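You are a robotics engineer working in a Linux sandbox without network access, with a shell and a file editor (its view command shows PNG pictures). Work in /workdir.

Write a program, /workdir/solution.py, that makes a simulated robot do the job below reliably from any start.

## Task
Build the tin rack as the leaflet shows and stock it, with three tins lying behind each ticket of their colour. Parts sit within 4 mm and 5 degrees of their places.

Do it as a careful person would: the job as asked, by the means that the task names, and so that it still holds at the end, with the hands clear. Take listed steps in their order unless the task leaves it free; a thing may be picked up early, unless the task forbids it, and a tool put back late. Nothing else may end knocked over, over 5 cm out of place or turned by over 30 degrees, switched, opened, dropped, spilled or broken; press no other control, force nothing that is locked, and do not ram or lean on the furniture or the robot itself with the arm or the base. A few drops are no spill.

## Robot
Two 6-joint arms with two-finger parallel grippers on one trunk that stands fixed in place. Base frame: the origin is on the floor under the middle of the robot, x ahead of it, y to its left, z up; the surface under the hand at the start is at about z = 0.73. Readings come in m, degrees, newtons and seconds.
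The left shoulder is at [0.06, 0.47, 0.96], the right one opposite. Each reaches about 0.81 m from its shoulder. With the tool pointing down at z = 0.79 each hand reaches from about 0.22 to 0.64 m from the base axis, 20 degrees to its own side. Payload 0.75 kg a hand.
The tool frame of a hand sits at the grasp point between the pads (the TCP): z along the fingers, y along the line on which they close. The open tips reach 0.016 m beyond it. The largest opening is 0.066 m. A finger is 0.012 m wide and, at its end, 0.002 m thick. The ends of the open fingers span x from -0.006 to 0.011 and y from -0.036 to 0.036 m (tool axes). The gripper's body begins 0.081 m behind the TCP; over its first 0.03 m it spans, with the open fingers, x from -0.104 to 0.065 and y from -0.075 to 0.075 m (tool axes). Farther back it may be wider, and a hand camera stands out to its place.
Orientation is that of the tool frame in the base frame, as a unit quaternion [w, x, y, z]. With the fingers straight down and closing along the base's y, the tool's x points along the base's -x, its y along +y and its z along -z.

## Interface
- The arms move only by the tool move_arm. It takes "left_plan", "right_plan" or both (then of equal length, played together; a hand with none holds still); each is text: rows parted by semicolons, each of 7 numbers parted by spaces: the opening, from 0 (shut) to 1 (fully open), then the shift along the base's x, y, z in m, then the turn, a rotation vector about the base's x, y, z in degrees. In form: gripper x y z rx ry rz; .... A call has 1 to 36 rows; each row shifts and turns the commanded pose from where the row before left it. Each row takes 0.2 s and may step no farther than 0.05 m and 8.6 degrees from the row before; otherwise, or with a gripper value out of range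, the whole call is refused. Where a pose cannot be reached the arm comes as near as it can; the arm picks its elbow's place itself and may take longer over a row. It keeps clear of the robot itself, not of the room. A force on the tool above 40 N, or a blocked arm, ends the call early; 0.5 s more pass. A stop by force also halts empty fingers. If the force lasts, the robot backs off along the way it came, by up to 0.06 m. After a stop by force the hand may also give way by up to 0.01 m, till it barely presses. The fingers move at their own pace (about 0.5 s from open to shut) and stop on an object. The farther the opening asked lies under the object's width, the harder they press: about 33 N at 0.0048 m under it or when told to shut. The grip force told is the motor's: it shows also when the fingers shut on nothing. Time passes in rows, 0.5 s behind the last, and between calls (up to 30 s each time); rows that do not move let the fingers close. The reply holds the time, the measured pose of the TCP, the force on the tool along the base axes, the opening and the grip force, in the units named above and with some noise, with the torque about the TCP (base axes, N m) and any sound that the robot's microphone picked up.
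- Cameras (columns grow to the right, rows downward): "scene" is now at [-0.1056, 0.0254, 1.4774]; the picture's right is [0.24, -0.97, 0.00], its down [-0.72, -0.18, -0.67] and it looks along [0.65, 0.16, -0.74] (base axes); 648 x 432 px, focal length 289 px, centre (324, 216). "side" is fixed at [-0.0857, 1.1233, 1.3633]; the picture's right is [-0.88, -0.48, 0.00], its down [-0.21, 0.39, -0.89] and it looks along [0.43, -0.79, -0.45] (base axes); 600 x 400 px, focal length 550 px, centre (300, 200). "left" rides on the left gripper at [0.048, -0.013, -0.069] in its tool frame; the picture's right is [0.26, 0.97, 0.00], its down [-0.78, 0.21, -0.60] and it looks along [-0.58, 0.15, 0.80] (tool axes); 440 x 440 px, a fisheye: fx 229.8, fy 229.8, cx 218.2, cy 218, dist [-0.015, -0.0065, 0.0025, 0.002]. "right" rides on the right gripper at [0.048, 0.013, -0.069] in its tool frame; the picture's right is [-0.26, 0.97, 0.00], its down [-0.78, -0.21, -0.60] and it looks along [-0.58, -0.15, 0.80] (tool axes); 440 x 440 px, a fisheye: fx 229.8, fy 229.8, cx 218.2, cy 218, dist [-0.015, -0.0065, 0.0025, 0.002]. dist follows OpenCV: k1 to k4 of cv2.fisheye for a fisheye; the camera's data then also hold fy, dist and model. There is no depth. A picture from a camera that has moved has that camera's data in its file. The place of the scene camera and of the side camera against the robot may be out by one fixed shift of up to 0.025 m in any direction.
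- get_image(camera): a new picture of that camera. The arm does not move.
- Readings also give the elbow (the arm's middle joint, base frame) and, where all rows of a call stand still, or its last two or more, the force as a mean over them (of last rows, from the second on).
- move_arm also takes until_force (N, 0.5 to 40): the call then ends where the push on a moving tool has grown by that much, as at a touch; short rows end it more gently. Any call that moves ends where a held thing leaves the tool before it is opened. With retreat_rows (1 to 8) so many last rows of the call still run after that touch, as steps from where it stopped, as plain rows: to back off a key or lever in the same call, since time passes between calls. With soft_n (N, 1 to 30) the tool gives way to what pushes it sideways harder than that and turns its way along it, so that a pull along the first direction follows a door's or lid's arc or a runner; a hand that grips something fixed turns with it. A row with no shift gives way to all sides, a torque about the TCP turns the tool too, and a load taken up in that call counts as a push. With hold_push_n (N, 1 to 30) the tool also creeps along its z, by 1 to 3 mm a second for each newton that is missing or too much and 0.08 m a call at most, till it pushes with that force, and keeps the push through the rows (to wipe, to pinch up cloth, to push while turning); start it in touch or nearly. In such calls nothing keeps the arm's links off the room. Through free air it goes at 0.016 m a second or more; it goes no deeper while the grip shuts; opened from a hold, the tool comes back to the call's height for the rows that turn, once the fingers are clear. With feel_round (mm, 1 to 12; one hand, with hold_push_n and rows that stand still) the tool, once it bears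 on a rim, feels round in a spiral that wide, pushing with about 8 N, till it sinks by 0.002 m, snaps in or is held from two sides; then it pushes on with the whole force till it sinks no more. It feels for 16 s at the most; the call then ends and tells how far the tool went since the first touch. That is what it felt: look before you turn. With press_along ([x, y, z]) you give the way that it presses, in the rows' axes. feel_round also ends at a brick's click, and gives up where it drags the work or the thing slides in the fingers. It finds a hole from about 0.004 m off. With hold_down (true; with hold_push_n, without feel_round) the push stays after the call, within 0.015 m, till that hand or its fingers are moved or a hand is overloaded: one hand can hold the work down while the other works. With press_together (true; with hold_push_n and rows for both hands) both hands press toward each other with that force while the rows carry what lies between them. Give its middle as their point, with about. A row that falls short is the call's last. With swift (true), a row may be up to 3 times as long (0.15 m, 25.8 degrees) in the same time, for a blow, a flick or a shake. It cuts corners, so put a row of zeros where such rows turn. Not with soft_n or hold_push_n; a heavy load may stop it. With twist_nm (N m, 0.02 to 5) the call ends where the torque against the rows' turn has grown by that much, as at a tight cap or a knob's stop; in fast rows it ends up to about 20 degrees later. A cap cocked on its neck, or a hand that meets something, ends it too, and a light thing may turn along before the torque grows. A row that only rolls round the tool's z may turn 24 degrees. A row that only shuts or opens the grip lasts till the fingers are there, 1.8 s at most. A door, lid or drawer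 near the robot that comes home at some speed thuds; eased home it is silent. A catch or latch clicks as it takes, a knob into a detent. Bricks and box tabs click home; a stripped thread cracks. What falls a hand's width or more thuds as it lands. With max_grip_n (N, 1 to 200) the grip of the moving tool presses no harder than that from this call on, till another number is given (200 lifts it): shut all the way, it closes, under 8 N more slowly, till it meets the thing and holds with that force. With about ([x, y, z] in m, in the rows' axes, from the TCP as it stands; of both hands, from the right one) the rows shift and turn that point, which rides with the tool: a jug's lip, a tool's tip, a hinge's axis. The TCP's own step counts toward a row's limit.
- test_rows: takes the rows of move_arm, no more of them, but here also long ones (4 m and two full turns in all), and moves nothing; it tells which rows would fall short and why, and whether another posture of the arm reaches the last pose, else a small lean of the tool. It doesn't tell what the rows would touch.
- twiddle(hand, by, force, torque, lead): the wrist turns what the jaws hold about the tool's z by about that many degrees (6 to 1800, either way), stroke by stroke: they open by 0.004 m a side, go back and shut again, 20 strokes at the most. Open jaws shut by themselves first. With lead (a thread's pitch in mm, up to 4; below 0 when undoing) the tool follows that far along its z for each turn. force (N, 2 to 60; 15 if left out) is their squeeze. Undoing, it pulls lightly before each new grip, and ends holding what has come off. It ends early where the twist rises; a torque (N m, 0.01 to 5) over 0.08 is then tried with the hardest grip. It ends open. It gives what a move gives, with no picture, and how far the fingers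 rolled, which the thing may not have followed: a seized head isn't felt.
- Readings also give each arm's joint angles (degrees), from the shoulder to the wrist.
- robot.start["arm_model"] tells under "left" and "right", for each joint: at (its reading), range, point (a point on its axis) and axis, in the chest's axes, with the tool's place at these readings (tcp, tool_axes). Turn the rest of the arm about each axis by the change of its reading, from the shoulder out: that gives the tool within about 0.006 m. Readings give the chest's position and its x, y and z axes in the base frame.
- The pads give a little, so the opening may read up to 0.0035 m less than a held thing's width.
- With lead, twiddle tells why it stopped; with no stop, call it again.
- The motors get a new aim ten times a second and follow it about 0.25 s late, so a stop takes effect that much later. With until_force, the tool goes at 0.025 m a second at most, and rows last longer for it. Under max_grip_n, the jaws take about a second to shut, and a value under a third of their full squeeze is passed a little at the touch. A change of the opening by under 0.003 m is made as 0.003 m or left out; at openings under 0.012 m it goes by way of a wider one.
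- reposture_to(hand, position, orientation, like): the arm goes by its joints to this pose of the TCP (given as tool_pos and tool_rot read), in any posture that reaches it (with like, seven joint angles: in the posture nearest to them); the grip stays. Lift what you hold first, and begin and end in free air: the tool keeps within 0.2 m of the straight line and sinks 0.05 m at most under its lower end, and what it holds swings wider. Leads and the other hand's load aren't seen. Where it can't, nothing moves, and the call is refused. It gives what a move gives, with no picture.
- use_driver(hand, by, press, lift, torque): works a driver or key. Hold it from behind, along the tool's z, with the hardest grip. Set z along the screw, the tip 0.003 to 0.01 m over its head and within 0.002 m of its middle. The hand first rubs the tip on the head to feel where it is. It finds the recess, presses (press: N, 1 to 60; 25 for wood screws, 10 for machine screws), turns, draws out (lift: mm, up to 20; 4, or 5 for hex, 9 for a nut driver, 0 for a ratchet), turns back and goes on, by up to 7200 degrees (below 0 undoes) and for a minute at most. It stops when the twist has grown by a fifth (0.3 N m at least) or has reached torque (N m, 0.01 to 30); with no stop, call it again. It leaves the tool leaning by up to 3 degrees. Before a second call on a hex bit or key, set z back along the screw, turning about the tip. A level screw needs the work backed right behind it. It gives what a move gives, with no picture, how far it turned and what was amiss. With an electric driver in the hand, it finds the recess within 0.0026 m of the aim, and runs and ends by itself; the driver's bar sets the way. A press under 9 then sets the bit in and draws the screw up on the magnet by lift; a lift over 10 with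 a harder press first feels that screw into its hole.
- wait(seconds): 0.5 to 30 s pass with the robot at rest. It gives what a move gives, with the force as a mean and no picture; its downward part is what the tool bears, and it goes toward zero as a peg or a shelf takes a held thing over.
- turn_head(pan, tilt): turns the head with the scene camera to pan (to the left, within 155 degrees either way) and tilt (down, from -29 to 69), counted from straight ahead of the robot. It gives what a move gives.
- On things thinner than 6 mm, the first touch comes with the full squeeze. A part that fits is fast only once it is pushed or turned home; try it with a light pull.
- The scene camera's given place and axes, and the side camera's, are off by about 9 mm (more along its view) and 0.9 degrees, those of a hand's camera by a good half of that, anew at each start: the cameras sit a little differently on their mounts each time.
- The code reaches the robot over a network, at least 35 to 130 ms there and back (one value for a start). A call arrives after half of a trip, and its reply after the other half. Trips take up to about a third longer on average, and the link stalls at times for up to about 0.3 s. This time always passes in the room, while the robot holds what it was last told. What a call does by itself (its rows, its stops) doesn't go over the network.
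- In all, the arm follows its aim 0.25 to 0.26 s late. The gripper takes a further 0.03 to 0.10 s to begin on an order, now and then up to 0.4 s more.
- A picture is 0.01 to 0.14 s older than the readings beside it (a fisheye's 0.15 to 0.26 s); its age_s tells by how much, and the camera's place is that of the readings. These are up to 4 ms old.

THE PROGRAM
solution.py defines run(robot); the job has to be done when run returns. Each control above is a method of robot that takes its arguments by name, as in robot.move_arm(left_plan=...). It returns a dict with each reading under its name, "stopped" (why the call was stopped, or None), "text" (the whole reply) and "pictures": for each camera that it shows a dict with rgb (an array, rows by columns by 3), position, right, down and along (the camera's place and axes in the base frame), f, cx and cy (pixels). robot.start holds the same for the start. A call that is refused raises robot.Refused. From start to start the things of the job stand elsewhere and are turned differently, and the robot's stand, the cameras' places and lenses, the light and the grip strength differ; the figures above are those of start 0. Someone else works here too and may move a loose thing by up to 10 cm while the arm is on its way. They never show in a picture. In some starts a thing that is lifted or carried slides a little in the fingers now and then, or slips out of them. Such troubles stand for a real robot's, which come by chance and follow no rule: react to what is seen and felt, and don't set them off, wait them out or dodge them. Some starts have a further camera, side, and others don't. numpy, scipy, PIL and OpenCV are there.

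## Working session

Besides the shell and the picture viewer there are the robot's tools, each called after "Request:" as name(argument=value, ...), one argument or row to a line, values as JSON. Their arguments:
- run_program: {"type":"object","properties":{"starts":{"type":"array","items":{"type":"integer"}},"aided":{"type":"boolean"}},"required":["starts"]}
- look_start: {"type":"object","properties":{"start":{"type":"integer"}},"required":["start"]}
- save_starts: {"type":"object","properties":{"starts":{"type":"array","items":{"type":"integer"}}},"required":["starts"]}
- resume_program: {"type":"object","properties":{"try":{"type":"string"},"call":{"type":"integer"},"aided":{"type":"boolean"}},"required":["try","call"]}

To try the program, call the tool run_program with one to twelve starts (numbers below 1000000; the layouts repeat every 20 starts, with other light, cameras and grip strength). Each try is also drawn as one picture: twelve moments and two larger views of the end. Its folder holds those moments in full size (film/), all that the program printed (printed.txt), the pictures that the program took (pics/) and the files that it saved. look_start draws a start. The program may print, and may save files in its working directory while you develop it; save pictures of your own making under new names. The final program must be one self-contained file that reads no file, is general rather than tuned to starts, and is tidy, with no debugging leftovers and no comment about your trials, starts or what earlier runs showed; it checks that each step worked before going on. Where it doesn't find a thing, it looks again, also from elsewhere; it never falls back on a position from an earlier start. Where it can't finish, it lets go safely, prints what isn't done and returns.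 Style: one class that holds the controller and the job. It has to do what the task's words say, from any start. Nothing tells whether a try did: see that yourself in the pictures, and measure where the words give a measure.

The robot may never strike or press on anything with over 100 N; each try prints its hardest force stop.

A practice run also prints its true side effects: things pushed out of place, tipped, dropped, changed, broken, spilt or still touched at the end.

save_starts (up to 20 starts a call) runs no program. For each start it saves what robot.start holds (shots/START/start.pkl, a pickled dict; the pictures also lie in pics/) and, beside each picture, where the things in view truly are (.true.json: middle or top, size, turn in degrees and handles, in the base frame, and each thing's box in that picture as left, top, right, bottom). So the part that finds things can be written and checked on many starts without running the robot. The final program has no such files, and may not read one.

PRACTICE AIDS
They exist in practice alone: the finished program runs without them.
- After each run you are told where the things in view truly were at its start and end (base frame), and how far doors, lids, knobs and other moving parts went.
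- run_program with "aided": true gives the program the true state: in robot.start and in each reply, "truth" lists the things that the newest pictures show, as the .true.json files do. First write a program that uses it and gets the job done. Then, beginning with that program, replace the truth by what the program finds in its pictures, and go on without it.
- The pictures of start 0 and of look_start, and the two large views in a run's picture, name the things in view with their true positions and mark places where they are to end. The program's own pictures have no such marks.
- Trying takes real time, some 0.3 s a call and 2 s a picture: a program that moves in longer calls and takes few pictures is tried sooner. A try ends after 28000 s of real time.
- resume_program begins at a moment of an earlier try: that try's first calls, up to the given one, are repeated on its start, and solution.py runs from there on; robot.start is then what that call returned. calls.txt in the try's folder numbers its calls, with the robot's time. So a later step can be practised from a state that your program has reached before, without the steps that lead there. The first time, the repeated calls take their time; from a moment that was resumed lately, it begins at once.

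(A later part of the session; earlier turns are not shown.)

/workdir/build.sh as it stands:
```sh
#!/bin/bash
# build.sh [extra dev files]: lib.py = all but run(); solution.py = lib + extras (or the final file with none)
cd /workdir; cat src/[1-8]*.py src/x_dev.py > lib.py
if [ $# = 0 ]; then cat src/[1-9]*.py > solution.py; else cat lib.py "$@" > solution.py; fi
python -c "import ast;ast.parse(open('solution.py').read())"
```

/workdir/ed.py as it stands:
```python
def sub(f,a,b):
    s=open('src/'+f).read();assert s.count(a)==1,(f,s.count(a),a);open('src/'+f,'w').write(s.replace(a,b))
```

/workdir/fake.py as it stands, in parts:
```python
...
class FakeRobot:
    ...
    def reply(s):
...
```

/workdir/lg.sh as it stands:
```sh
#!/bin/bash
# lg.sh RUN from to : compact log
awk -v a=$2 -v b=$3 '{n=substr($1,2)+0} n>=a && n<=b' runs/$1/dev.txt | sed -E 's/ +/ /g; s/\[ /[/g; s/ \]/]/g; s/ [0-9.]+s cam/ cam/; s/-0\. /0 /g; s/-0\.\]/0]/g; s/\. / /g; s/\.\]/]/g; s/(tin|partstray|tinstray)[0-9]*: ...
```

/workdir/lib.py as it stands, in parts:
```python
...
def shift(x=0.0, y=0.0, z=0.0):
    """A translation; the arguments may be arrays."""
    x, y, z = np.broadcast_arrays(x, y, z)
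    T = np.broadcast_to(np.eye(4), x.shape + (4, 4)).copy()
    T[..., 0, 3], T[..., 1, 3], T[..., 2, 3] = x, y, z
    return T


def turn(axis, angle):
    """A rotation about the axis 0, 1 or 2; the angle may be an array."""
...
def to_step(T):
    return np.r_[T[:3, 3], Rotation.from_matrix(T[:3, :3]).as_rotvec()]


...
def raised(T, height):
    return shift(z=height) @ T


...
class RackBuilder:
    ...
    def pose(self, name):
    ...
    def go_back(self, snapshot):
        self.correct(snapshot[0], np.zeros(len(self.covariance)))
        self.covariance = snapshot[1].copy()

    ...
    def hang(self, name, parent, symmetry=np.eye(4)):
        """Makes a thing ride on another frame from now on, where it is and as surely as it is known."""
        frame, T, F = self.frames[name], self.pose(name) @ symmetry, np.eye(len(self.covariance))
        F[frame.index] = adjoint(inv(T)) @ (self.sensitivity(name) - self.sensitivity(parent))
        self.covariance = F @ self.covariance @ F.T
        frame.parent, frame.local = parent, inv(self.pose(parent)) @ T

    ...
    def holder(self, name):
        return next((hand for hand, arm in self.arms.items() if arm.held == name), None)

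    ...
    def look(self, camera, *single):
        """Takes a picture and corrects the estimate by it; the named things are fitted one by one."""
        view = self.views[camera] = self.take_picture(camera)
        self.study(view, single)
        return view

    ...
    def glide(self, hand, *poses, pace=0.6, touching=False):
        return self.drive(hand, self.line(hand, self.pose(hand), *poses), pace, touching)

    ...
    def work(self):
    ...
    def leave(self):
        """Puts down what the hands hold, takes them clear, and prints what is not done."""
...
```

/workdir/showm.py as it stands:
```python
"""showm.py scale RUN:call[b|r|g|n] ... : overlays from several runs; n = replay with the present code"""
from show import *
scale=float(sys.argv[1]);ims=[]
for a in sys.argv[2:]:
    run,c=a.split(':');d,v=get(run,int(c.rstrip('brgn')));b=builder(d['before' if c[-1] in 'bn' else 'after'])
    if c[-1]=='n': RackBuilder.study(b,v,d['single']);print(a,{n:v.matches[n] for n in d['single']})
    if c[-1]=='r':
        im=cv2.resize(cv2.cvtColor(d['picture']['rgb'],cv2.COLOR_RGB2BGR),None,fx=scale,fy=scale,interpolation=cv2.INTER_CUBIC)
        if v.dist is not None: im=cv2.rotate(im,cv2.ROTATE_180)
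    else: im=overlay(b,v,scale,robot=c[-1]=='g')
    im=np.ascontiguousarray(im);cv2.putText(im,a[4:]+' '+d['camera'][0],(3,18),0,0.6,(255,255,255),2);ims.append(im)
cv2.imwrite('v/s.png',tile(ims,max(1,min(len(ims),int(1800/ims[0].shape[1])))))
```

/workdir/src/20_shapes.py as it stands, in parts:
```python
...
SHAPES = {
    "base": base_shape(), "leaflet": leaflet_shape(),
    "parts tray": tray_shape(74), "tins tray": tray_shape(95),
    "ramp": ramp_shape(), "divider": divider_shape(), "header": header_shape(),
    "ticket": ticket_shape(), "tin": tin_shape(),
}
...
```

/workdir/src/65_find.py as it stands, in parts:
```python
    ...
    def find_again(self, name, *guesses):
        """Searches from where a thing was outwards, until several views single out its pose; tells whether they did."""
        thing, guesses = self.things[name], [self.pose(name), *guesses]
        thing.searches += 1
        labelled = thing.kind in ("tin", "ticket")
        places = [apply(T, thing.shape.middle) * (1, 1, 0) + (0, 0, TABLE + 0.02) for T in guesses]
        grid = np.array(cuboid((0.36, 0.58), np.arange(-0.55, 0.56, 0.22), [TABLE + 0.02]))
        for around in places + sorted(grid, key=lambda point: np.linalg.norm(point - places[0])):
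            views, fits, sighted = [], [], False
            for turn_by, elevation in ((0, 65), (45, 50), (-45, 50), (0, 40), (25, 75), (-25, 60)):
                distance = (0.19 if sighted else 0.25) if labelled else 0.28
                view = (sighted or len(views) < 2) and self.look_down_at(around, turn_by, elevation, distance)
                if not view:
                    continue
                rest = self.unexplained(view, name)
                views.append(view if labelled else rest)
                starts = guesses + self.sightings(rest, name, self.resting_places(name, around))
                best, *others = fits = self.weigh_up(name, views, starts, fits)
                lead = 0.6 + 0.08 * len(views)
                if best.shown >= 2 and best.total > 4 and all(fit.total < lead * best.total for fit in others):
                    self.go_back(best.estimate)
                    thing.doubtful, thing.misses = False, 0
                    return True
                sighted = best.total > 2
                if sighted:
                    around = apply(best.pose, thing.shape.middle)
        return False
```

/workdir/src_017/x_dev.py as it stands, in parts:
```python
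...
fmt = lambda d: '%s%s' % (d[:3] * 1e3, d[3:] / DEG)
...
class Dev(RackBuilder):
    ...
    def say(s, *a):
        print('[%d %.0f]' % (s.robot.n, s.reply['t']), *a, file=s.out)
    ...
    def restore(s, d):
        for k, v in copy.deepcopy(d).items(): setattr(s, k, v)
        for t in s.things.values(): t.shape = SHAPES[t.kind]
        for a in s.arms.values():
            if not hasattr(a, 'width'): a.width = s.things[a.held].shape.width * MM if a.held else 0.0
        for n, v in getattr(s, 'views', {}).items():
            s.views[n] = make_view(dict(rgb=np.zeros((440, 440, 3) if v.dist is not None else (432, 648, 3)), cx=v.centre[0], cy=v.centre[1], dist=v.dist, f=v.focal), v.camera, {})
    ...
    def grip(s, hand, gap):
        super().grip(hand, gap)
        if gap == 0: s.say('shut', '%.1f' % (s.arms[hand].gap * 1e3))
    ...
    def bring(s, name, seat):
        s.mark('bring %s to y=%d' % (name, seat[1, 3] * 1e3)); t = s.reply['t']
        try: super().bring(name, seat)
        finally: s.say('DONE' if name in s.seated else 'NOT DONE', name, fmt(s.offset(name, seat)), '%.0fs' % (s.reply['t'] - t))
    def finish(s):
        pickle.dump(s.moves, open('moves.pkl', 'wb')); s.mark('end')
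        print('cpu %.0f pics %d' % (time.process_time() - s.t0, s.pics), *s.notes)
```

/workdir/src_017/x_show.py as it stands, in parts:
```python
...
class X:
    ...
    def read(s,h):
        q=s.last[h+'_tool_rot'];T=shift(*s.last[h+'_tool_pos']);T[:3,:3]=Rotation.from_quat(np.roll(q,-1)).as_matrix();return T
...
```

View /workdir/v/s.png

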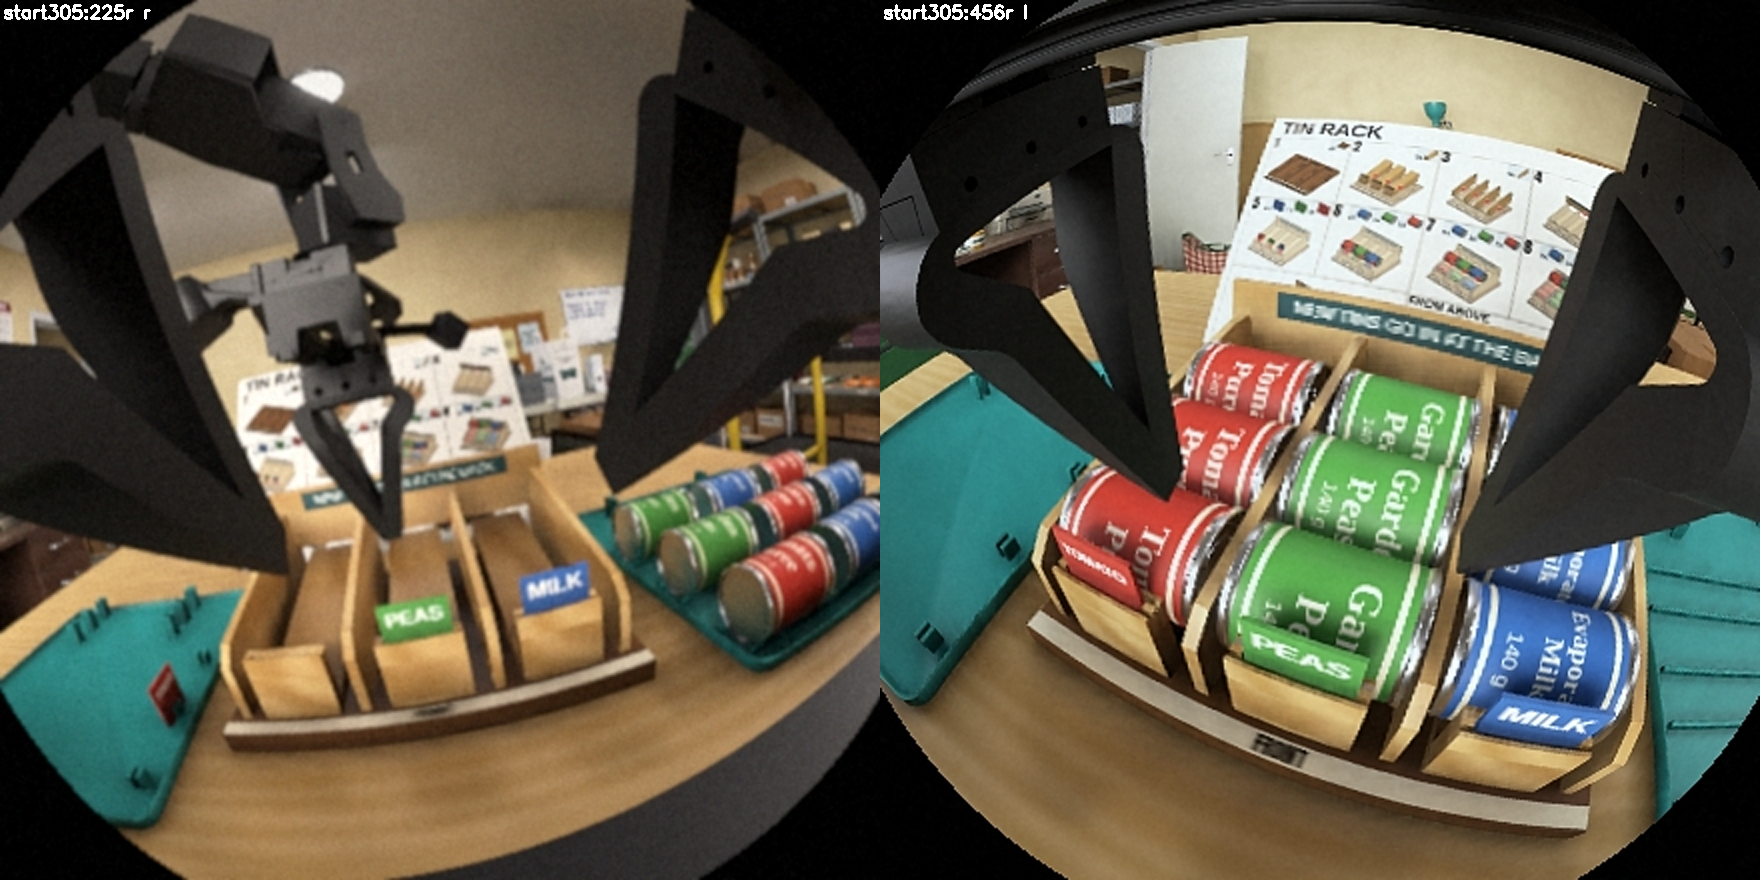

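```bash
cd /workdir; grep -H "FOUND" runs/01[78]_*/dev.txt | grep -v "FOUND tin 1\|FOUND tin 20" | sed -E 's/runs.//; s/.dev.txt//; s/ +/ /g; s/\[ /[/g' | cut -c1-170; for s in 304 309 310 311; do grep -n "best fit" runs/018_start$s/dev.txt | sed -E 's/ +/ /g' | cut -c1-120; echo; done
```

```text
017_start208:[37 115] FOUND ramp 3 moved [-13.7 1.1 -82.3][10.8 -2.3 10. ] at [396.1 76.2 747.2][4.1 -0.5 -16.7]
017_start209:[57 155] FOUND ramp 2 moved [-43.1 36.7 -74.5][2.4 25.7 33.5] at [365.9 425.5 739.3][-4.2 1.7 -132.1]
017_start209:[198 492] FOUND header 21 moved [0.1 -1.2 0.8][-0.4 0. -0.1] at [573.8 -223.5 735.4][-0.6 -0.1 -93.8]
017_start210:[37 118] FOUND ramp 3 moved [-3.7 1.6 -82.9][16.7 -1.7 9.8] at [450.2 214.5 767. ][16.2 4.2 -28.1]
017_start210:[243 541] FOUND ticket 6 moved [-1.6 -0.6 1.2][0.1 -9.1 -179.7] at [386. 224.4 735.4][-0.1 9.1 179.5]
017_start211:[39 153] FOUND ramp 3 moved [-24.8 -33.2 -63.1][60. -74.9 -30.7] at [456.3 335.2 795.9][90.1 -47.8 -65.1]
017_start212:[37 113] FOUND ramp 3 moved [-11.6 -38. -121.2][-0.4 1. 46.5] at [531.2 229.8 746.5][0.1 -0. 164.9]
017_start213:[70 176] FOUND ramp 2 moved [14.8 -3.5 -50.8][24.2 -49.3 -2.7] at [435. 255.2 769.4][46.5 -33.6 -52.8]
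017_start213:[81 263] FOUND ramp 2 moved [17.1 4.1 -4.5][20.5 -25.5 9.9] at [452.3 259.6 764.5][79.8 -42.2 -39.8]
017_start213:[126 414] FOUND ramp 4 moved [0.4 2.7 0.5][-0.1 0.1 1.3] at [482.2 372.4 735.1][0. -0.1 -86.7]
017_start213:[290 740] FOUND ticket 6 moved [-0.9 -0.6 1.8][0.1 -0.1 179.5] at [399.4 227.1 735.8][0.1 -0. 178.3]
017_start214:[88 217] FOUND ramp 4 moved [12.4 7.9 -125.7][-0.1 1.2 0.2] at [492.8 364.8 734. ][-0. 0.6 -87.4]
017_start214:[269 616] FOUND ticket 5 moved [-2.8 0.6 -1.1][0.4 3. 0.6] at [394.1 -47.7 776.8][-2.3 3. -85. ]
017_start214:[557 1220] FOUND ticket 7 moved [-26. -23.9 -48. ][-126.4 -8.4 127.7] at [362.2 8.6 729.6][-67.7 -71.5 72.5]
017_start215:[99 584] FOUND ramp 3 moved [51.3 140.7 -130.5][-7.2 -8.2 50.6] at [514.1 364.7 737.5][-1. -0.2 -88.6]
017_start216:[74 190] FOUND ramp 3 moved [-20.5 -4.2 -93.7][15.9 -88.9 -2.6] at [431.3 391.2 761.1][72.9 -62.9 -62.4]
017_start217:[38 118] FOUND ramp 3 moved [3.8 -2.1 -116.8][-0.1 0.5 0.4] at [488.5 136.3 746.1][-0.3 0.3 42.3]
017_start218:[58 164] FOUND ramp 2 moved [-11.8 17.6 -133.7][32.5 -14.4 23.7] at [376.4 94.5 759.2][-7.9 -7.4 89.9]
017_start218:[109 321] FOUND divider 22 moved [0.9 5. -32.1][11.8 3.1 -0.9] at [601.9 -267.3 757.7][7. 12. -90.8]
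017_start218:[182 516] FOUND divider 10 moved [-1.9 -0. -44.7][-0.1 0.3 0.6] at [600.8 350. 745.7][0.2 -0.2 -89.5]
017_start219:[79 204] FOUND ramp 4 moved [-1.1 0.6 -120.5][1. -2.5 0.1] at [432.7 340.8 735.4][0.4 -0.5 -85.8]
018_start304:[75 198] FOUND ramp 4 moved [-28.2 -13.4 1.3][-0.2 -0.5 0.5] at [482.9 352.3 735.5][0.4 -0.6 -89.5]
018_start305:[207 405] FOUND ticket 7 moved [0.6 1.6 -1.1][0.9 0.9 179.7] at [461.3 223.2 732.8][0.8 0.8 179.2]
018_start305:[426 858] FOUND tins tray moved [-0.2 2.1 -0.8][-0.2 0. -0.2] at [431.9 -293.5 729.3][-0.2 0. -3.1]
018_start309:[187 412] FOUND header 21 moved [-0.2 -0.5 0.4][-0. 0.2 0. ] at [573.7 -222.8 735.1][-0.4 0.3 -93.6]
018_start310:[27 96] FOUND divider 10 moved [4.9 1.4 -4.1][-0.2 -7.5 1.2] at [605.6 348.4 740. ][5.7 -6. -89. ]
018_start311:[71 178] FOUND ramp 4 moved [-45.9 5.3 0.2][0.1 -0.1 1.2] at [466.8 472.6 734.5][0.2 -0.1 -88.6]
80:[73 164] best fit 49/1 16/1 6/1 6/1 [483.2 352.7 735.4][ 0.4 -0.1 -89.3]
83:[75 198] best fit 80/2 20/2 8/1 -7/1 [482.6 352.6 735.6][ 0.3 -0.5 -89.5]

214:[183 342] best fit 40/1 39/1 13/1 11/1 [ 573.6 -222.4 735.7][ -0.6 -0.3 -93.8]
217:[185 376] best fit 60/2 50/2 44/2 8/1 [ 573.8 -222.7 735.5][ -0.3 0.1 -93.6]
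220:[187 412] best fit 107/3 77/3 -12/1 -20/1 [ 573.3 -222.3 734.8][ -0.4 0.5 -93.6]

25:[25 62] best fit 13/1 8/1 8/1 6/1 [604.1 347.9 740.1][ 3.5 -6.7 -90.1]
28:[27 96] best fit 14/2 -14/1 -14/1 -16/1 [606.9 346.8 740.5][ 5.7 -6.3 -89.1]

79:[69 144] best fit 46/1 10/1 7/1 3/1 [466.5 472.3 734.3][ 0.2 0.3 -88.5]
82:[71 178] best fit 102/2 6/1 0/0 -19/1 [466.6 472.2 734.1][ 0. -0.1 -88.7]
458:[388 780] best fit 28/1 0/0 -14/0 -20/0 [ 335.4 -253. 779.1][100.4 48.1 -91.9]
461:[390 791] best fit 38/2 -3/0 -27/0 -35/0 [ 337.1 -252.6 776.3][ 97.7 48.8 -93.3]
```

```bash
cd /workdir; ./lg.sh 018_start309 176 196 250; echo; ./lg.sh 018_start310 1 28 250; grep -n "divider 10\|divider10" runs/018_start310/dev.txt | sed -E 's/ +/ /g' | cut -c1-230 | tail -14
```

```text
[177 331] l move [528 131 858] err [0.7 -0.1 -0.5] [0 0.2 0.1] F [0 0 -4.9] gap 15.0 
[178 331] look right cam [0 0 0][0 0 0] base:118/0.85 divider10:92/0.92 divider 10[0.2 0 -0.3][0 0.3 0] off [-0.1 0 -0.8][0 0.2 -0.1]
[179 331] look left cam [0 0.1 0.1][-0.1 0 0] divider10:22/1.00 divider 10[0.2 0.1 -0.2][-0.1 0 -0.1] off [0.1 0.1 -1][0 0.2 -0.2]
[179 331] DONE divider 10 [0 0 0][0 0 0] 34s
[179 331] MARK bring header 21 to y=0
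[179 331] TAKE right header 21 u0.0 y0.0 z38.5 p0.0 roll 0
[180 337] r move [576 -224 838] err [1.5 1.4 -0.5] [0.1 -0.1 0.1] F [-5.2 -2.4 0.5] gap 21.6 
[181 337] look right cam [-0.1 0.3 -0.5][0 0.2 0] header21:35/0.51 
[181 337] MISSED gap 21.6 force 0 
[181 337] MARK search header 21
[182 342] r move [528 -257 947] err [0.1 0.2 -0.1] [0.3 0.3 -0.1] F [8.2 2.7 -1.2] gap 65.9 
[183 342] look right cam [-0.2 0.4 -0.1][0 0 0] base:30/0.67 
[183 342] best fit 40/1 39/1 13/1 11/1 [573.6 -222.4 735.7][-0.6 -0.3 -93.8]
[184 376] r move [551 -326 945] err [1.2 0 5.9] [0.3 -0.7 0.1] F [1.8 0.6 1.4] gap 65.9 
[185 376] look right cam [-0.1 0.6 -0.4][0 -0.1 0] 
[185 376] best fit 60/2 50/2 44/2 8/1 [573.8 -222.7 735.5][-0.3 0.1 -93.6]
[186 412] r move [469 -199 939] err [-0.9 -0.5 -0.2] [0 -0.2 -0.1] F [6.3 6 -0.5] gap 65.9 
[187 412] look right cam [0.2 -0.2 -0.2][0.1 0 0] base:31/0.90 
[187 412] best fit 107/3 77/3 -12/1 -20/1 [573.3 -222.3 734.8][-0.4 0.5 -93.6]
[187 412] FOUND header 21 moved [-0.2 -0.5 0.4][0 0.2 0] at [573.7 -222.8 735.1][-0.4 0.3 -93.6]
[187 412] TAKE right header 21 u0.0 y0.0 z38.5 p0.0 roll 0
[188 445] r move [574 -224 840] err [-0.3 1.6 1.4] [0 -0.1 -0.1] F [-12.5 -6.1 0.4] gap 22.5 
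[189 445] look right cam [0.1 0.3 -0.3][0.1 0.2 0] header21:50/0.82 header 21[0.1 0.1 0.1][0.2 -0.1 0] 
[190 448] r move [573 -226 783] err [-1.2 -0.5 -0.6] [0 -0.1 -0.1] F [0.1 1 2.1] gap 22.5 
[191 448] shut 5.0
[191 448] took gap 5.0 force 28 u1.3 y0.0 z37.8 p0.2
[192 450] r touch [573 -229 828] err [0.1 -1.8 -0.5] [-0.1 0 -0.1] F [2.6 0.5 -4.7] gap 5.0 
[193 450] look right cam [0 0.1 -0.3][0 0 0] header21:48/0.90 header 21[0 0.4 0.3][0.5 0.3 0.1] 
[194 456] r move [410 14 924] err [-0.9 1.3 0.5] [0.2 0.2 0] F [-8.1 -8.7 -1.3] gap 5.0 
[195 456] look right cam [0.1 -0.7 0.6][0.1 -0.1 0] base:45/0.76 header21:49/0.63 header 21[0.4 0 -0.7][0 -0.7 0.1] 
[195 456] TAKE left header 21 u-60.0 y0.0 z38.5 p45.0f roll 0
[196 462] l move [417 89 1009] err [-0.9 -0.8 1.3] [-0.3 0.1 0] F [11.6 -9.4 2.5] gap 22.0 

[3 5] look scene cam [0.6 -0.3 -8.8][0.7 0.2 0.2] base:101/0.87 base[-8.6 8.1 0][0 0 -0.2] 
[4 14] l move [372 117 919] err [-0.8 1 0.4] [0.1 0 0.1] F [-4.2 5.7 -1] gap 66.0 
[5 14] look left cam [-2.7 -1.8 5.1][-1 0.4 -0.5] base:441/0.93 divider10:27/0.30 base[4.9 -2.9 -0.1][0 0 -0.1] 
[6 19] l move [475 121 853] err [0.6 1.1 -1] [0.3 0.3 -0.1] F [-8.2 4.2 0.9] gap 66.0 
[7 19] look left cam [0.9 -1.7 -0.8][-0.3 0.1 0.2] base:489/0.92 base[1.7 -0.3 0][0 0 0.1] 
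[8 25] l move [349 38 856] err [0 -1.4 1.6] [-0.2 0 -0.2] F [4.1 -7.9 -2.7] gap 66.0 
[9 25] look left cam [-0.3 1.2 0.4][0.1 0 -0.2] base:481/0.90 base[0.2 0.7 0][0 0 0] 
[10 28] l move [342 363 886] err [1.1 -0.2 1.1] [0.1 -0.1 0.2] F [4.5 -4 -0.8] gap 66.0 
[11 28] look left cam [0.7 1 0.5][0 0.2 0] divider10:29/0.14 base:63/0.89 base[0.9 0.8 -0.1][0 0 -0.1] 
[12 32] l move [411 287 907] err [-0.7 -1 -0.5] [-0.1 0.1 -0.1] F [-4.7 3.2 -0.3] gap 66.0 
[13 32] look left cam [0.1 0.5 -0.4][0 0.1 -0.1] 
[14 36] r move [381 -59 920] err [0 0.3 1.4] [-0.2 -0.1 0] F [-5.6 -7.8 -0.3] gap 66.0 
[15 36] look right cam [-3.5 -1.1 0.4][-1.6 -0.9 2.2] base:447/0.92 base[0.7 0.5 0][0 0 0.1] 
[16 40] r move [478 -65 853] err [-0.7 0.7 -1.1] [-0.1 0.2 0] F [-9.4 -6.3 0.4] gap 66.0 
[17 40] look right cam [-0.5 -4.5 0.9][0.4 0 0.1] base:473/0.90 base[0.6 0.7 0][0 0 0.1] 
[18 46] r move [353 15 855] err [0.9 0.1 1.2] [0.1 -0.1 0.1] F [3.4 7.2 -2.3] gap 66.0 
[19 46] look right cam [0.1 -0.5 -1.5][-0.2 -0.2 0.1] base:488/0.89 
[20 50] r move [321 -301 888] err [-0.7 1.1 1.7] [0 0 -0.2] F [3.2 5 -1.8] gap 66.0 
[21 50] look right cam [1.5 1.2 0.8][0.1 -0.1 0] divider22:39/0.33 base:72/0.93 
[22 54] r move [391 -226 908] err [-1.3 -0.2 0] [0.3 0.2 0.2] F [-6.2 -3 0.6] gap 66.0 
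[23 54] look right cam [0.3 -0.5 0.4][0 0 0] base:33/0.73 
[23 54] MARK search divider 10
[24 62] l move [552 358 946] err [1 -0.6 -0.8] [-0.4 0.2 0] F [-8.3 1.2 -0.5] gap 66.0 
[25 62] look left cam [0.2 0.2 -0.8][0 -0.1 0] base:76/0.80 
[25 62] best fit 13/1 8/1 8/1 6/1 [604.1 347.9 740.1][3.5 -6.7 -90.1]
[26 96] l move [505 292 953] err [1 -0.6 1.8] [-0.1 -0.3 -0.1] F [6.6 -4 -1.1] gap 66.0 
[27 96] look left cam [-0.4 0.1 0][0 0.1 0] 
[27 96] best fit 14/2 -14/1 -14/1 -16/1 [606.9 346.8 740.5][5.7 -6.3 -89.1]
[27 96] FOUND divider 10 moved [4.9 1.4 -4.1][-0.2 -7.5 1.2] at [605.6 348.4 740][5.7 -6 -89]
[27 96] MARK bring ramp 3 to y=81
[27 96] TAKE left ramp 3 u25.5 y0.0 z23.6 p0.0 roll 0
[28 131] l move [388 336 823] err [-0.2 0 0.3] [-0.1 -0.1 -0.1] F [5.7 -3.2 -2.5] gap 62.0 
153:[130 316] look left 0.1s cam [ 0.1 -0.6 -0.3][-0. 0.1 -0. ] divider10:38/0.32 divider9:84/0.92 divider 9[0. 0.1 0. ][ 0.1 -0. -0. ] 
158:[134 321] look left 0.5s cam [-0. -0.1 -0.2][ 0. -0.1 0. ] partstray:37/0.38 divider10:45/0.27 divider9:66/0.86 divider 9[0.1 0.6 0.4][ 0.5 -0.2 0. ] 
174:[149 354] MARK bring divider 10 to y=-40
175:[149 354] TAKE left divider 10 u15.0 y0.0 z51.6 p15.0f roll 0
177:[152 365] look left 0.3s cam [-0.9 -0.5 -0.5][ 0.1 -0.1 -0. ] divider10:86/0.80 divider 10[ 3.4 2.2 -0.6][-1.1 -0.1 -0.4] 
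182:[156 370] look left 0.2s cam [-0. -0. -0.2][ 0. -0. -0.] divider10:60/0.78 divider 10[-0.2 -0.1 1. ][-0. 0. -0.] 
183:[156 370] PLACE left divider 10 u15.2 y0.1 z47.6 p14.9f
186:[160 388] look left 0.3s cam [ 0.2 -0.1 -0.1][-0. 0. -0.1] divider10:59/0.97 divider 10[0.5 0.1 0.5][0.1 0.2 0.1] off [-0.5 0.1 40.6][ 0.1 0.1 -0. ]
189:[163 394] look right 0.2s cam [0. 0.7 0.8][-0.1 0.1 -0.1] base:106/0.79 divider10:100/0.81 divider 10[-1.7 0. 1.3][-0.1 0. 0. ] off [-0.6 1. 20.5][ 0.1 -0.2 0.3]
190:[164 394] look left 0.2s cam [-0.2 0.1 0. ][-0. 0. -0.] divider10:58/0.76 divider 10[ 0.3 -0. -0.1][-0. 0. 0.] off [-0.6 0.9 20.5][ 0.1 -0.2 0.3]
194:[169 401] look right 0.2s cam [-0. 0.1 0.1][-0. -0. -0.] base:100/0.75 divider10:97/0.87 divider 10[-0.3 -0.8 -1. ][ 0.4 -0.1 0.1] base[-0.1 0.1 0. ][0. 0. 0.1] off [-2. 0.2 0.3][ 0.6 0.1 -0.2]
195:[170 401] look left 0.2s cam [0.2 0.2 0.1][0. 0. 0.] divider10:55/0.80 divider 10[ 0.1 0.2 -0.4][-0.3 0.2 0.2] base[-0. -0.1 0. ][ 0. -0. -0.] off [-1.9 0.4 -0.1][ 0.3 0.2 -0.1]
196:[170 401] DONE divider 10 [-0. -0. -0.][0. 0. 0.] 46s
517:[434 900] final divider 10 [-1.4 0. -0.5][0.2 0.1 0. ]
```

```bash
cd /workdir; cat t_seq.py; export OMP_NUM_THREADS=1; python showm.py 2 018_start310:11 018_start310:25 018_start310:27 018_start310:152
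```

```text
"""t_seq.py RUN:name_N:call,call,... : the search over recorded views"""
from show import *
import time
ims=[]
for a in sys.argv[2:]:
    run,name,cs=a.split(':');name=name.replace('_',' ');run='016_start'+run if '_' not in run else run
    views,fits,around=[],[],None
    for c in cs.split(','):
        d,v=get(run,int(c));b=builder(d['after']);b.out=open('/dev/null','w')
        if around is None: g=b.pose(name);around=b.middle(name)
        b.things[name].doubtful=True
        v0=v;v=b.unexplained(v,name);views.append(v0 if name[:2]=='ti' else v);t=time.time()
        S=[g]+b.sightings(v,name,b.resting_places(name,around));t1=time.time()-t
        best,*others=fits=b.weigh_up(name,views,S,fits)
        ok=best.shown>=2 and best.total>4 and all(f.total<(0.6+0.08*len(views))*best.total for f in others)
        print(run[4:],name,c,'%.0fs %.0fs'%(t1,time.time()-t-t1),' '.join('%.0f/%d'%(f.total,f.shown) for f in fits),lib.fmt(to_step(best.pose)),'OK' if ok else '',flush=True)
        if best.total>2: around=apply(best.pose,b.things[name].shape.middle)
        if ok: break
    b.go_back(best.estimate);im=np.ascontiguousarray(overlay(b,v0,1.0,names=b.family(name)));cv2.putText(im,'%s:%s'%(run[4:],c),(3,18),0,0.6,(255,255,255),2);ims.append(im)
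cv2.imwrite('v/%s.png'%sys.argv[1],tile(ims,4))
```

View /workdir/v/s.png

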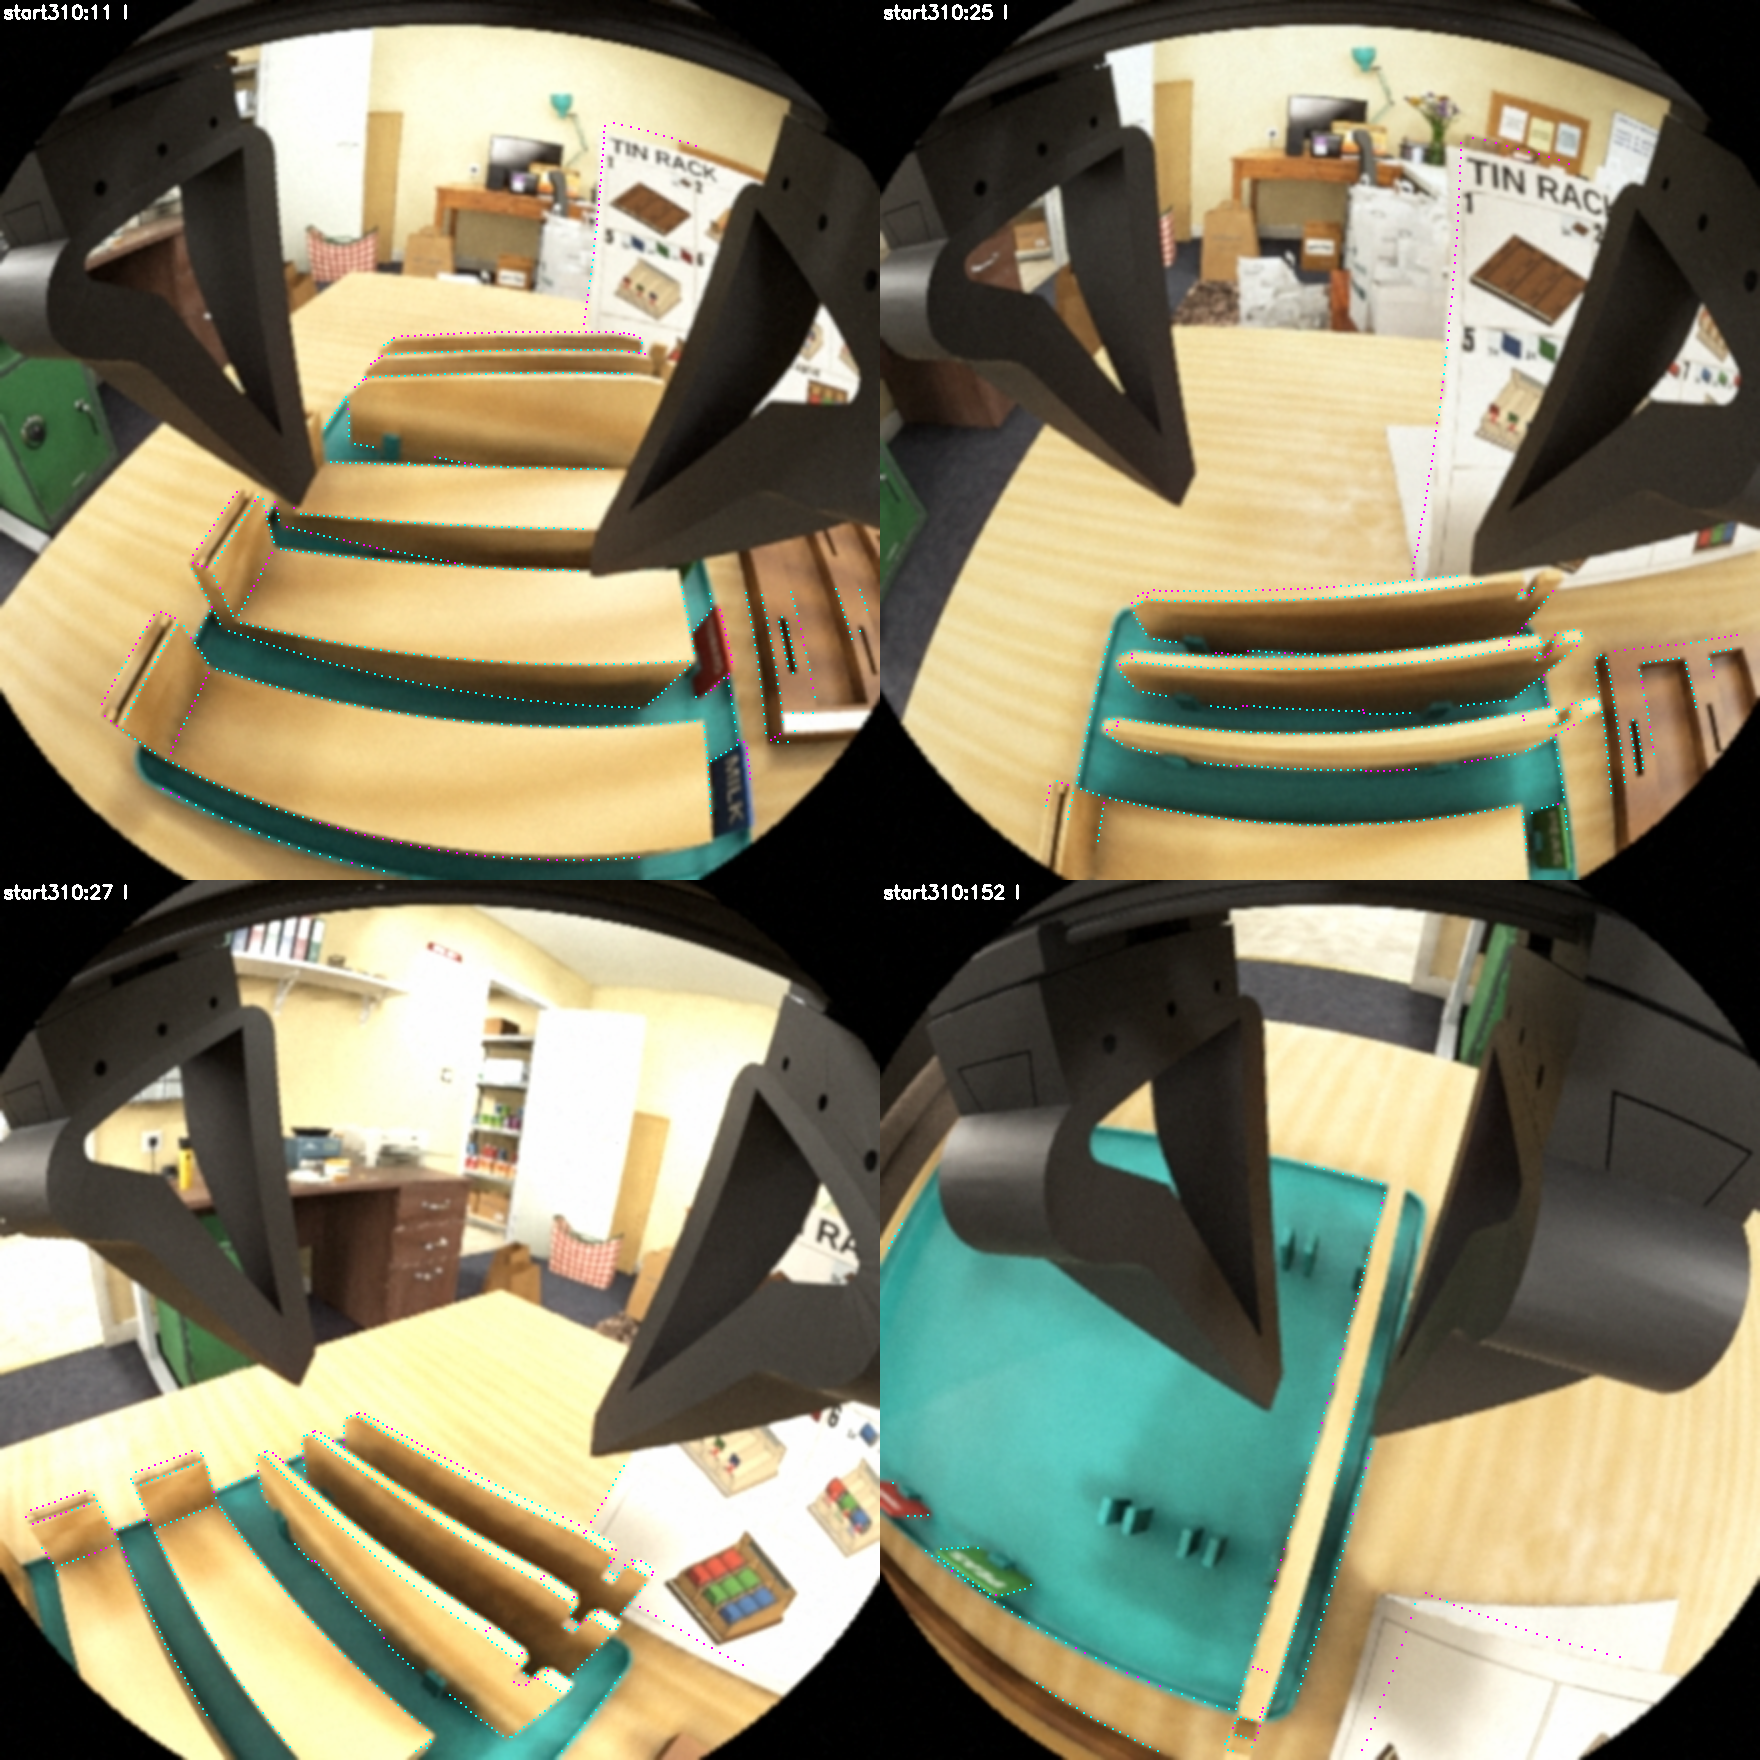

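```bash
cd /workdir; cat > e.py <<'E'
from ed import sub
sub('65_find.py', '''                    self.go_back(best.estimate)
''', '''                    self.go_back(best.estimate)
                    # A ticket's two faces look alike, so it counts as facing the way it did.
                    if thing.kind == "ticket" and self.pose(name)[:3, 0] @ guesses[0][:3, 0] < 0:
                        self.hang(name, self.frames[name].parent, turn(2, np.pi))
''')
E
python e.py; for f in runs/01[2348]_*/dev.txt runs/017_start218/dev.txt; do grep -B4 -A40 "LOST" $f | awk -v f=$(echo $f | cut -d/ -f2) '/ move | touch /{if(!lost){p=m; m=$0}} /DROP/{d=1} /LOST/{lost=1; l=$0} /FOUND/{if(lost && !d){print f, l; print "     ", m; print "     ", $0}; lost=0; d=0}' ; done | sed -E 's/ +/ /g; s/err .* gap/gap/' | cut -c1-170
```

```text
012_start48 [277 612] LOST tin 12
 [277 612] l touch [ 297 -179 803] gap 0.0 FAILED 
 [283 632] FOUND tin 12 moved [ 0.5 -2.1 -39.3][ 0.1 12.5 -0.6] at [ 298.6 -187.3 760.3][ -2.2 1.6 -87.8]
012_start48 [358 791] LOST tin 16
 [358 791] r touch [ 389 -252 805] gap 0.0 FAILED 
 [363 805] FOUND tin 16 moved [ -1.4 2.1 -36.9][-1. -0.5 -0.3] at [ 388.5 -261.6 761.4][ 0.7 -1.1 -87.9]
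013_start63 [31 71] LOST ramp 3
 [31 71] l move [448 322 871] gap 0.0 FAILED off [-52.9 216. 102.7][ 2.2 -4.7 -76.7]
 [36 99] FOUND ramp 3 moved [ -43.5 15.9 -102.4][ 1.8 4.4 -11.2] at [401.4 365.4 734.1][ 0.2 -0. -89.5]
013_start71 [50 112] LOST ramp 2
 [50 112] l move [360 434 859] gap 0.0 FAILED off [-146.7 312.6 90.6][ -4. 0.4 -105.9]
 [55 141] FOUND ramp 2 moved [ -6.8 4.8 -90.7][ 2.3 -2.7 15.9] at [358. 460.5 733.9][ 0.1 0. -89.7]
013_start72 [267 521] LOST tin 12
 [267 521] l move [385 -30 884] gap 0.0 FAILED off [ -93.5 -252. 87.4][-0.2 -0.3 0.1]
 [273 539] FOUND tin 12 moved [ -42. -41.5 -116.8][ 0.5 -2.2 1.4] at [342.8 -71.3 760.5][ 2.2 -1.7 -87. ]
013_start72 [320 637] LOST tin 17
 [320 637] r touch [ 439 -260 807] gap 0.0 FAILED 
 [325 650] FOUND tin 17 moved [ -0.5 -2.2 -40.2][-0.6 0.9 0.2] at [ 438. -260.5 760.3][ -0.2 -0.2 -86.9]
014_start62 [433 858] LOST tin 20
 [433 858] r touch [ 520 -241 803] gap 0.0 FAILED 
 [438 872] FOUND tin 20 moved [ -0.9 -1.8 -36. ][0.2 0.1 0. ] at [ 518.5 -254.5 759.7][ 0.5 0.3 -92.5]
014_start67 [522 1078] LOST tin 18
 [522 1078] r touch [ 552 -232 803] gap 0.0 FAILED 
 [529 1100] FOUND tin 18 moved [ -0.7 1.3 -37. ][-0.5 0.7 -0.6] at [ 551.2 -225.3 760.2][ -0.3 -0.2 -92.7]
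014_start68 [53 121] LOST ramp 2
 [53 121] l move [318 216 934] gap 0.0 FAILED 
 [58 142] FOUND ramp 2 moved [ 37.1 7.1 -129.9][-46.3 73.9 -21.3] at [331. 254.2 763.6][-73.7 40.3 -52.4]
018_start300 [365 702] LOST tin 15
 [365 702] r touch [ 442 -107 804] gap 0.0 FAILED 
 [370 720] FOUND tin 15 moved [ -2.9 4.2 -36.3][-0. 6.8 0.1] at [ 438.6 -115. 760.9][ -4.8 5.1 -91.4]
018_start305 [272 533] LOST tin 15
 [272 533] r touch [ 388 -202 805] gap 0.0 FAILED 
 [277 550] FOUND tin 15 moved [ -2.7 0. -36.2][-0.8 0.1 0. ] at [ 385.3 -201.8 761. ][ 0.2 -0.7 -93.1]
018_start306 [283 552] LOST tin 16
 [283 552] r move [425 19 878] gap 0.0 off [-0.8 1. 81.5][ 0.4 -0.3 -0. ]
 [293 597] FOUND tin 16 moved [ -41.4 -393.4 -110.9][-0.1 10. 0.4] at [ 383.9 -368.7 760.5][ -7.6 7.7 -91.4]
018_start308 [376 711] LOST tin 17
 [376 711] r touch [ 394 -362 805] gap 0.0 FAILED 
 [381 728] FOUND tin 17 moved [ -2.5 -0.7 -36.9][-0.4 0.5 -0.4] at [ 391.7 -358.1 761.8][ 0.5 -0.7 -87.8]
018_start311 [385 772] LOST tin 14
 [385 772] r move [ 319 -227 850] gap 0.0 FAILED 
 [390 791] FOUND tin 14 moved [ 21.4 -14. -64.9][ 79.2 -41.2 -34. ] at [ 337.6 -251.7 777.1][ 97.8 48.8 -93.3]
017_start218 [104 281] LOST divider 22
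 [104 281] r touch [ 601 -291 851] gap 0.0 FAILED 
 [109 321] FOUND divider 22 moved [ 0.9 5. -32.1][11.8 3.1 -0.9] at [ 601.9 -267.3 757.7][ 7. 12. -90.8]
017_start218 [177 478] LOST divider 10
 [177 478] l touch [602 341 852] gap 0.0 FAILED 
 [182 516] FOUND divider 10 moved [ -1.9 -0. -44.7][-0.1 0.3 0.6] at [600.8 350. 745.7][ 0.2 -0.2 -89.5]
```

```bash
cd /workdir; cat > src/x_stress.py <<'E'


class Stress(Dev):
    """opens the fingers after the lift or in mid-carry, to practise the recovery"""
    def plan_drops(s):
        s.dice = r = np.random.default_rng(int(abs(s.reply['left_tool_pos'][0] * 1e4 + s.reply['right_contact_force'][2] * 1e5 + s.reply['left_contact_force'][0] * 1e7)))
        s.drops = {key: r.choice(['lift', 'carry']) for key in (('divider', int(r.integers(4))), ('header', 0), ('ticket', int(r.integers(3))))}
        s.say('DROPS', s.drops)
    def key(s, name):
        kind = s.things[name].kind
        return (kind, sum(s.things[n].kind == kind for n in s.seated))
    def drop(s, hand, name):
        s.say('DROP', name, fmt(to_step(s.pose(name)))); s.notes.append('DROP(%s) %s@%d' % (s.drops.pop(s.key(name)), name, s.robot.n))
        s.grip(hand, s.arms[hand].width + 0.012); s.grip(hand, 0)
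    def inspect(s, name, cameras):
        if s.drops.get(s.key(name)) == 'lift':
            hand = s.holder(name)
            s.glide(hand, raised(s.pose(hand), s.dice.uniform(0, 0.02)) @ shift(*s.dice.uniform(-0.004, 0.004, 2)), touching=True)
            s.drop(hand, name)
        return super().inspect(name, cameras)
    def drive(s, hand, path, pace=1.0, touching=False):
        name = s.arms[hand].held
        if name and pace == 0.85 and len(path) > 8 and s.drops.get(s.key(name)) == 'carry':
            super().drive(hand, path[:max(2, int(len(path) * s.dice.uniform(0.1, 0.6)))], pace)
            s.drop(hand, name)
            return False
        return super().drive(hand, path, pace, touching)
    def steps(s):
        return [step for step in super().steps() if step[0] != 'tin']


def run(robot):
    b = Stress(robot); b.plan_drops()
    try:
        b.work()
        print('all done')
    except RuntimeError as e:
        print('gave up:', e); b.say('GAVE UP', e)
        for c in ('left', 'right', 'scene'): b.look(c)
    finally:
        import io, contextlib
        with contextlib.redirect_stdout(io.StringIO()): b.leave()
        b.finish()
E
python - <<'E'
s=open('/workdir/src/x_dev.py').read()
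s=s.replace("        for t in s.things.values(): t.shape = SHAPES[t.kind]\n","        for t in s.things.values(): t.shape = SHAPES[t.kind]; t.setbacks = getattr(t, 'setbacks', 0)\n")
s=s.replace("""        try: super().bring(name, seat)
""","""        try: super().bring(name, seat)
        except RuntimeError as e: s.say('SETBACK', e); s.notes.append('setback %s@%d' % (name, s.robot.n)); raise
""")
open('/workdir/src/x_dev.py','w').write(s)
E
./build.sh src/x_stress.py
```

```text
(no output)
```

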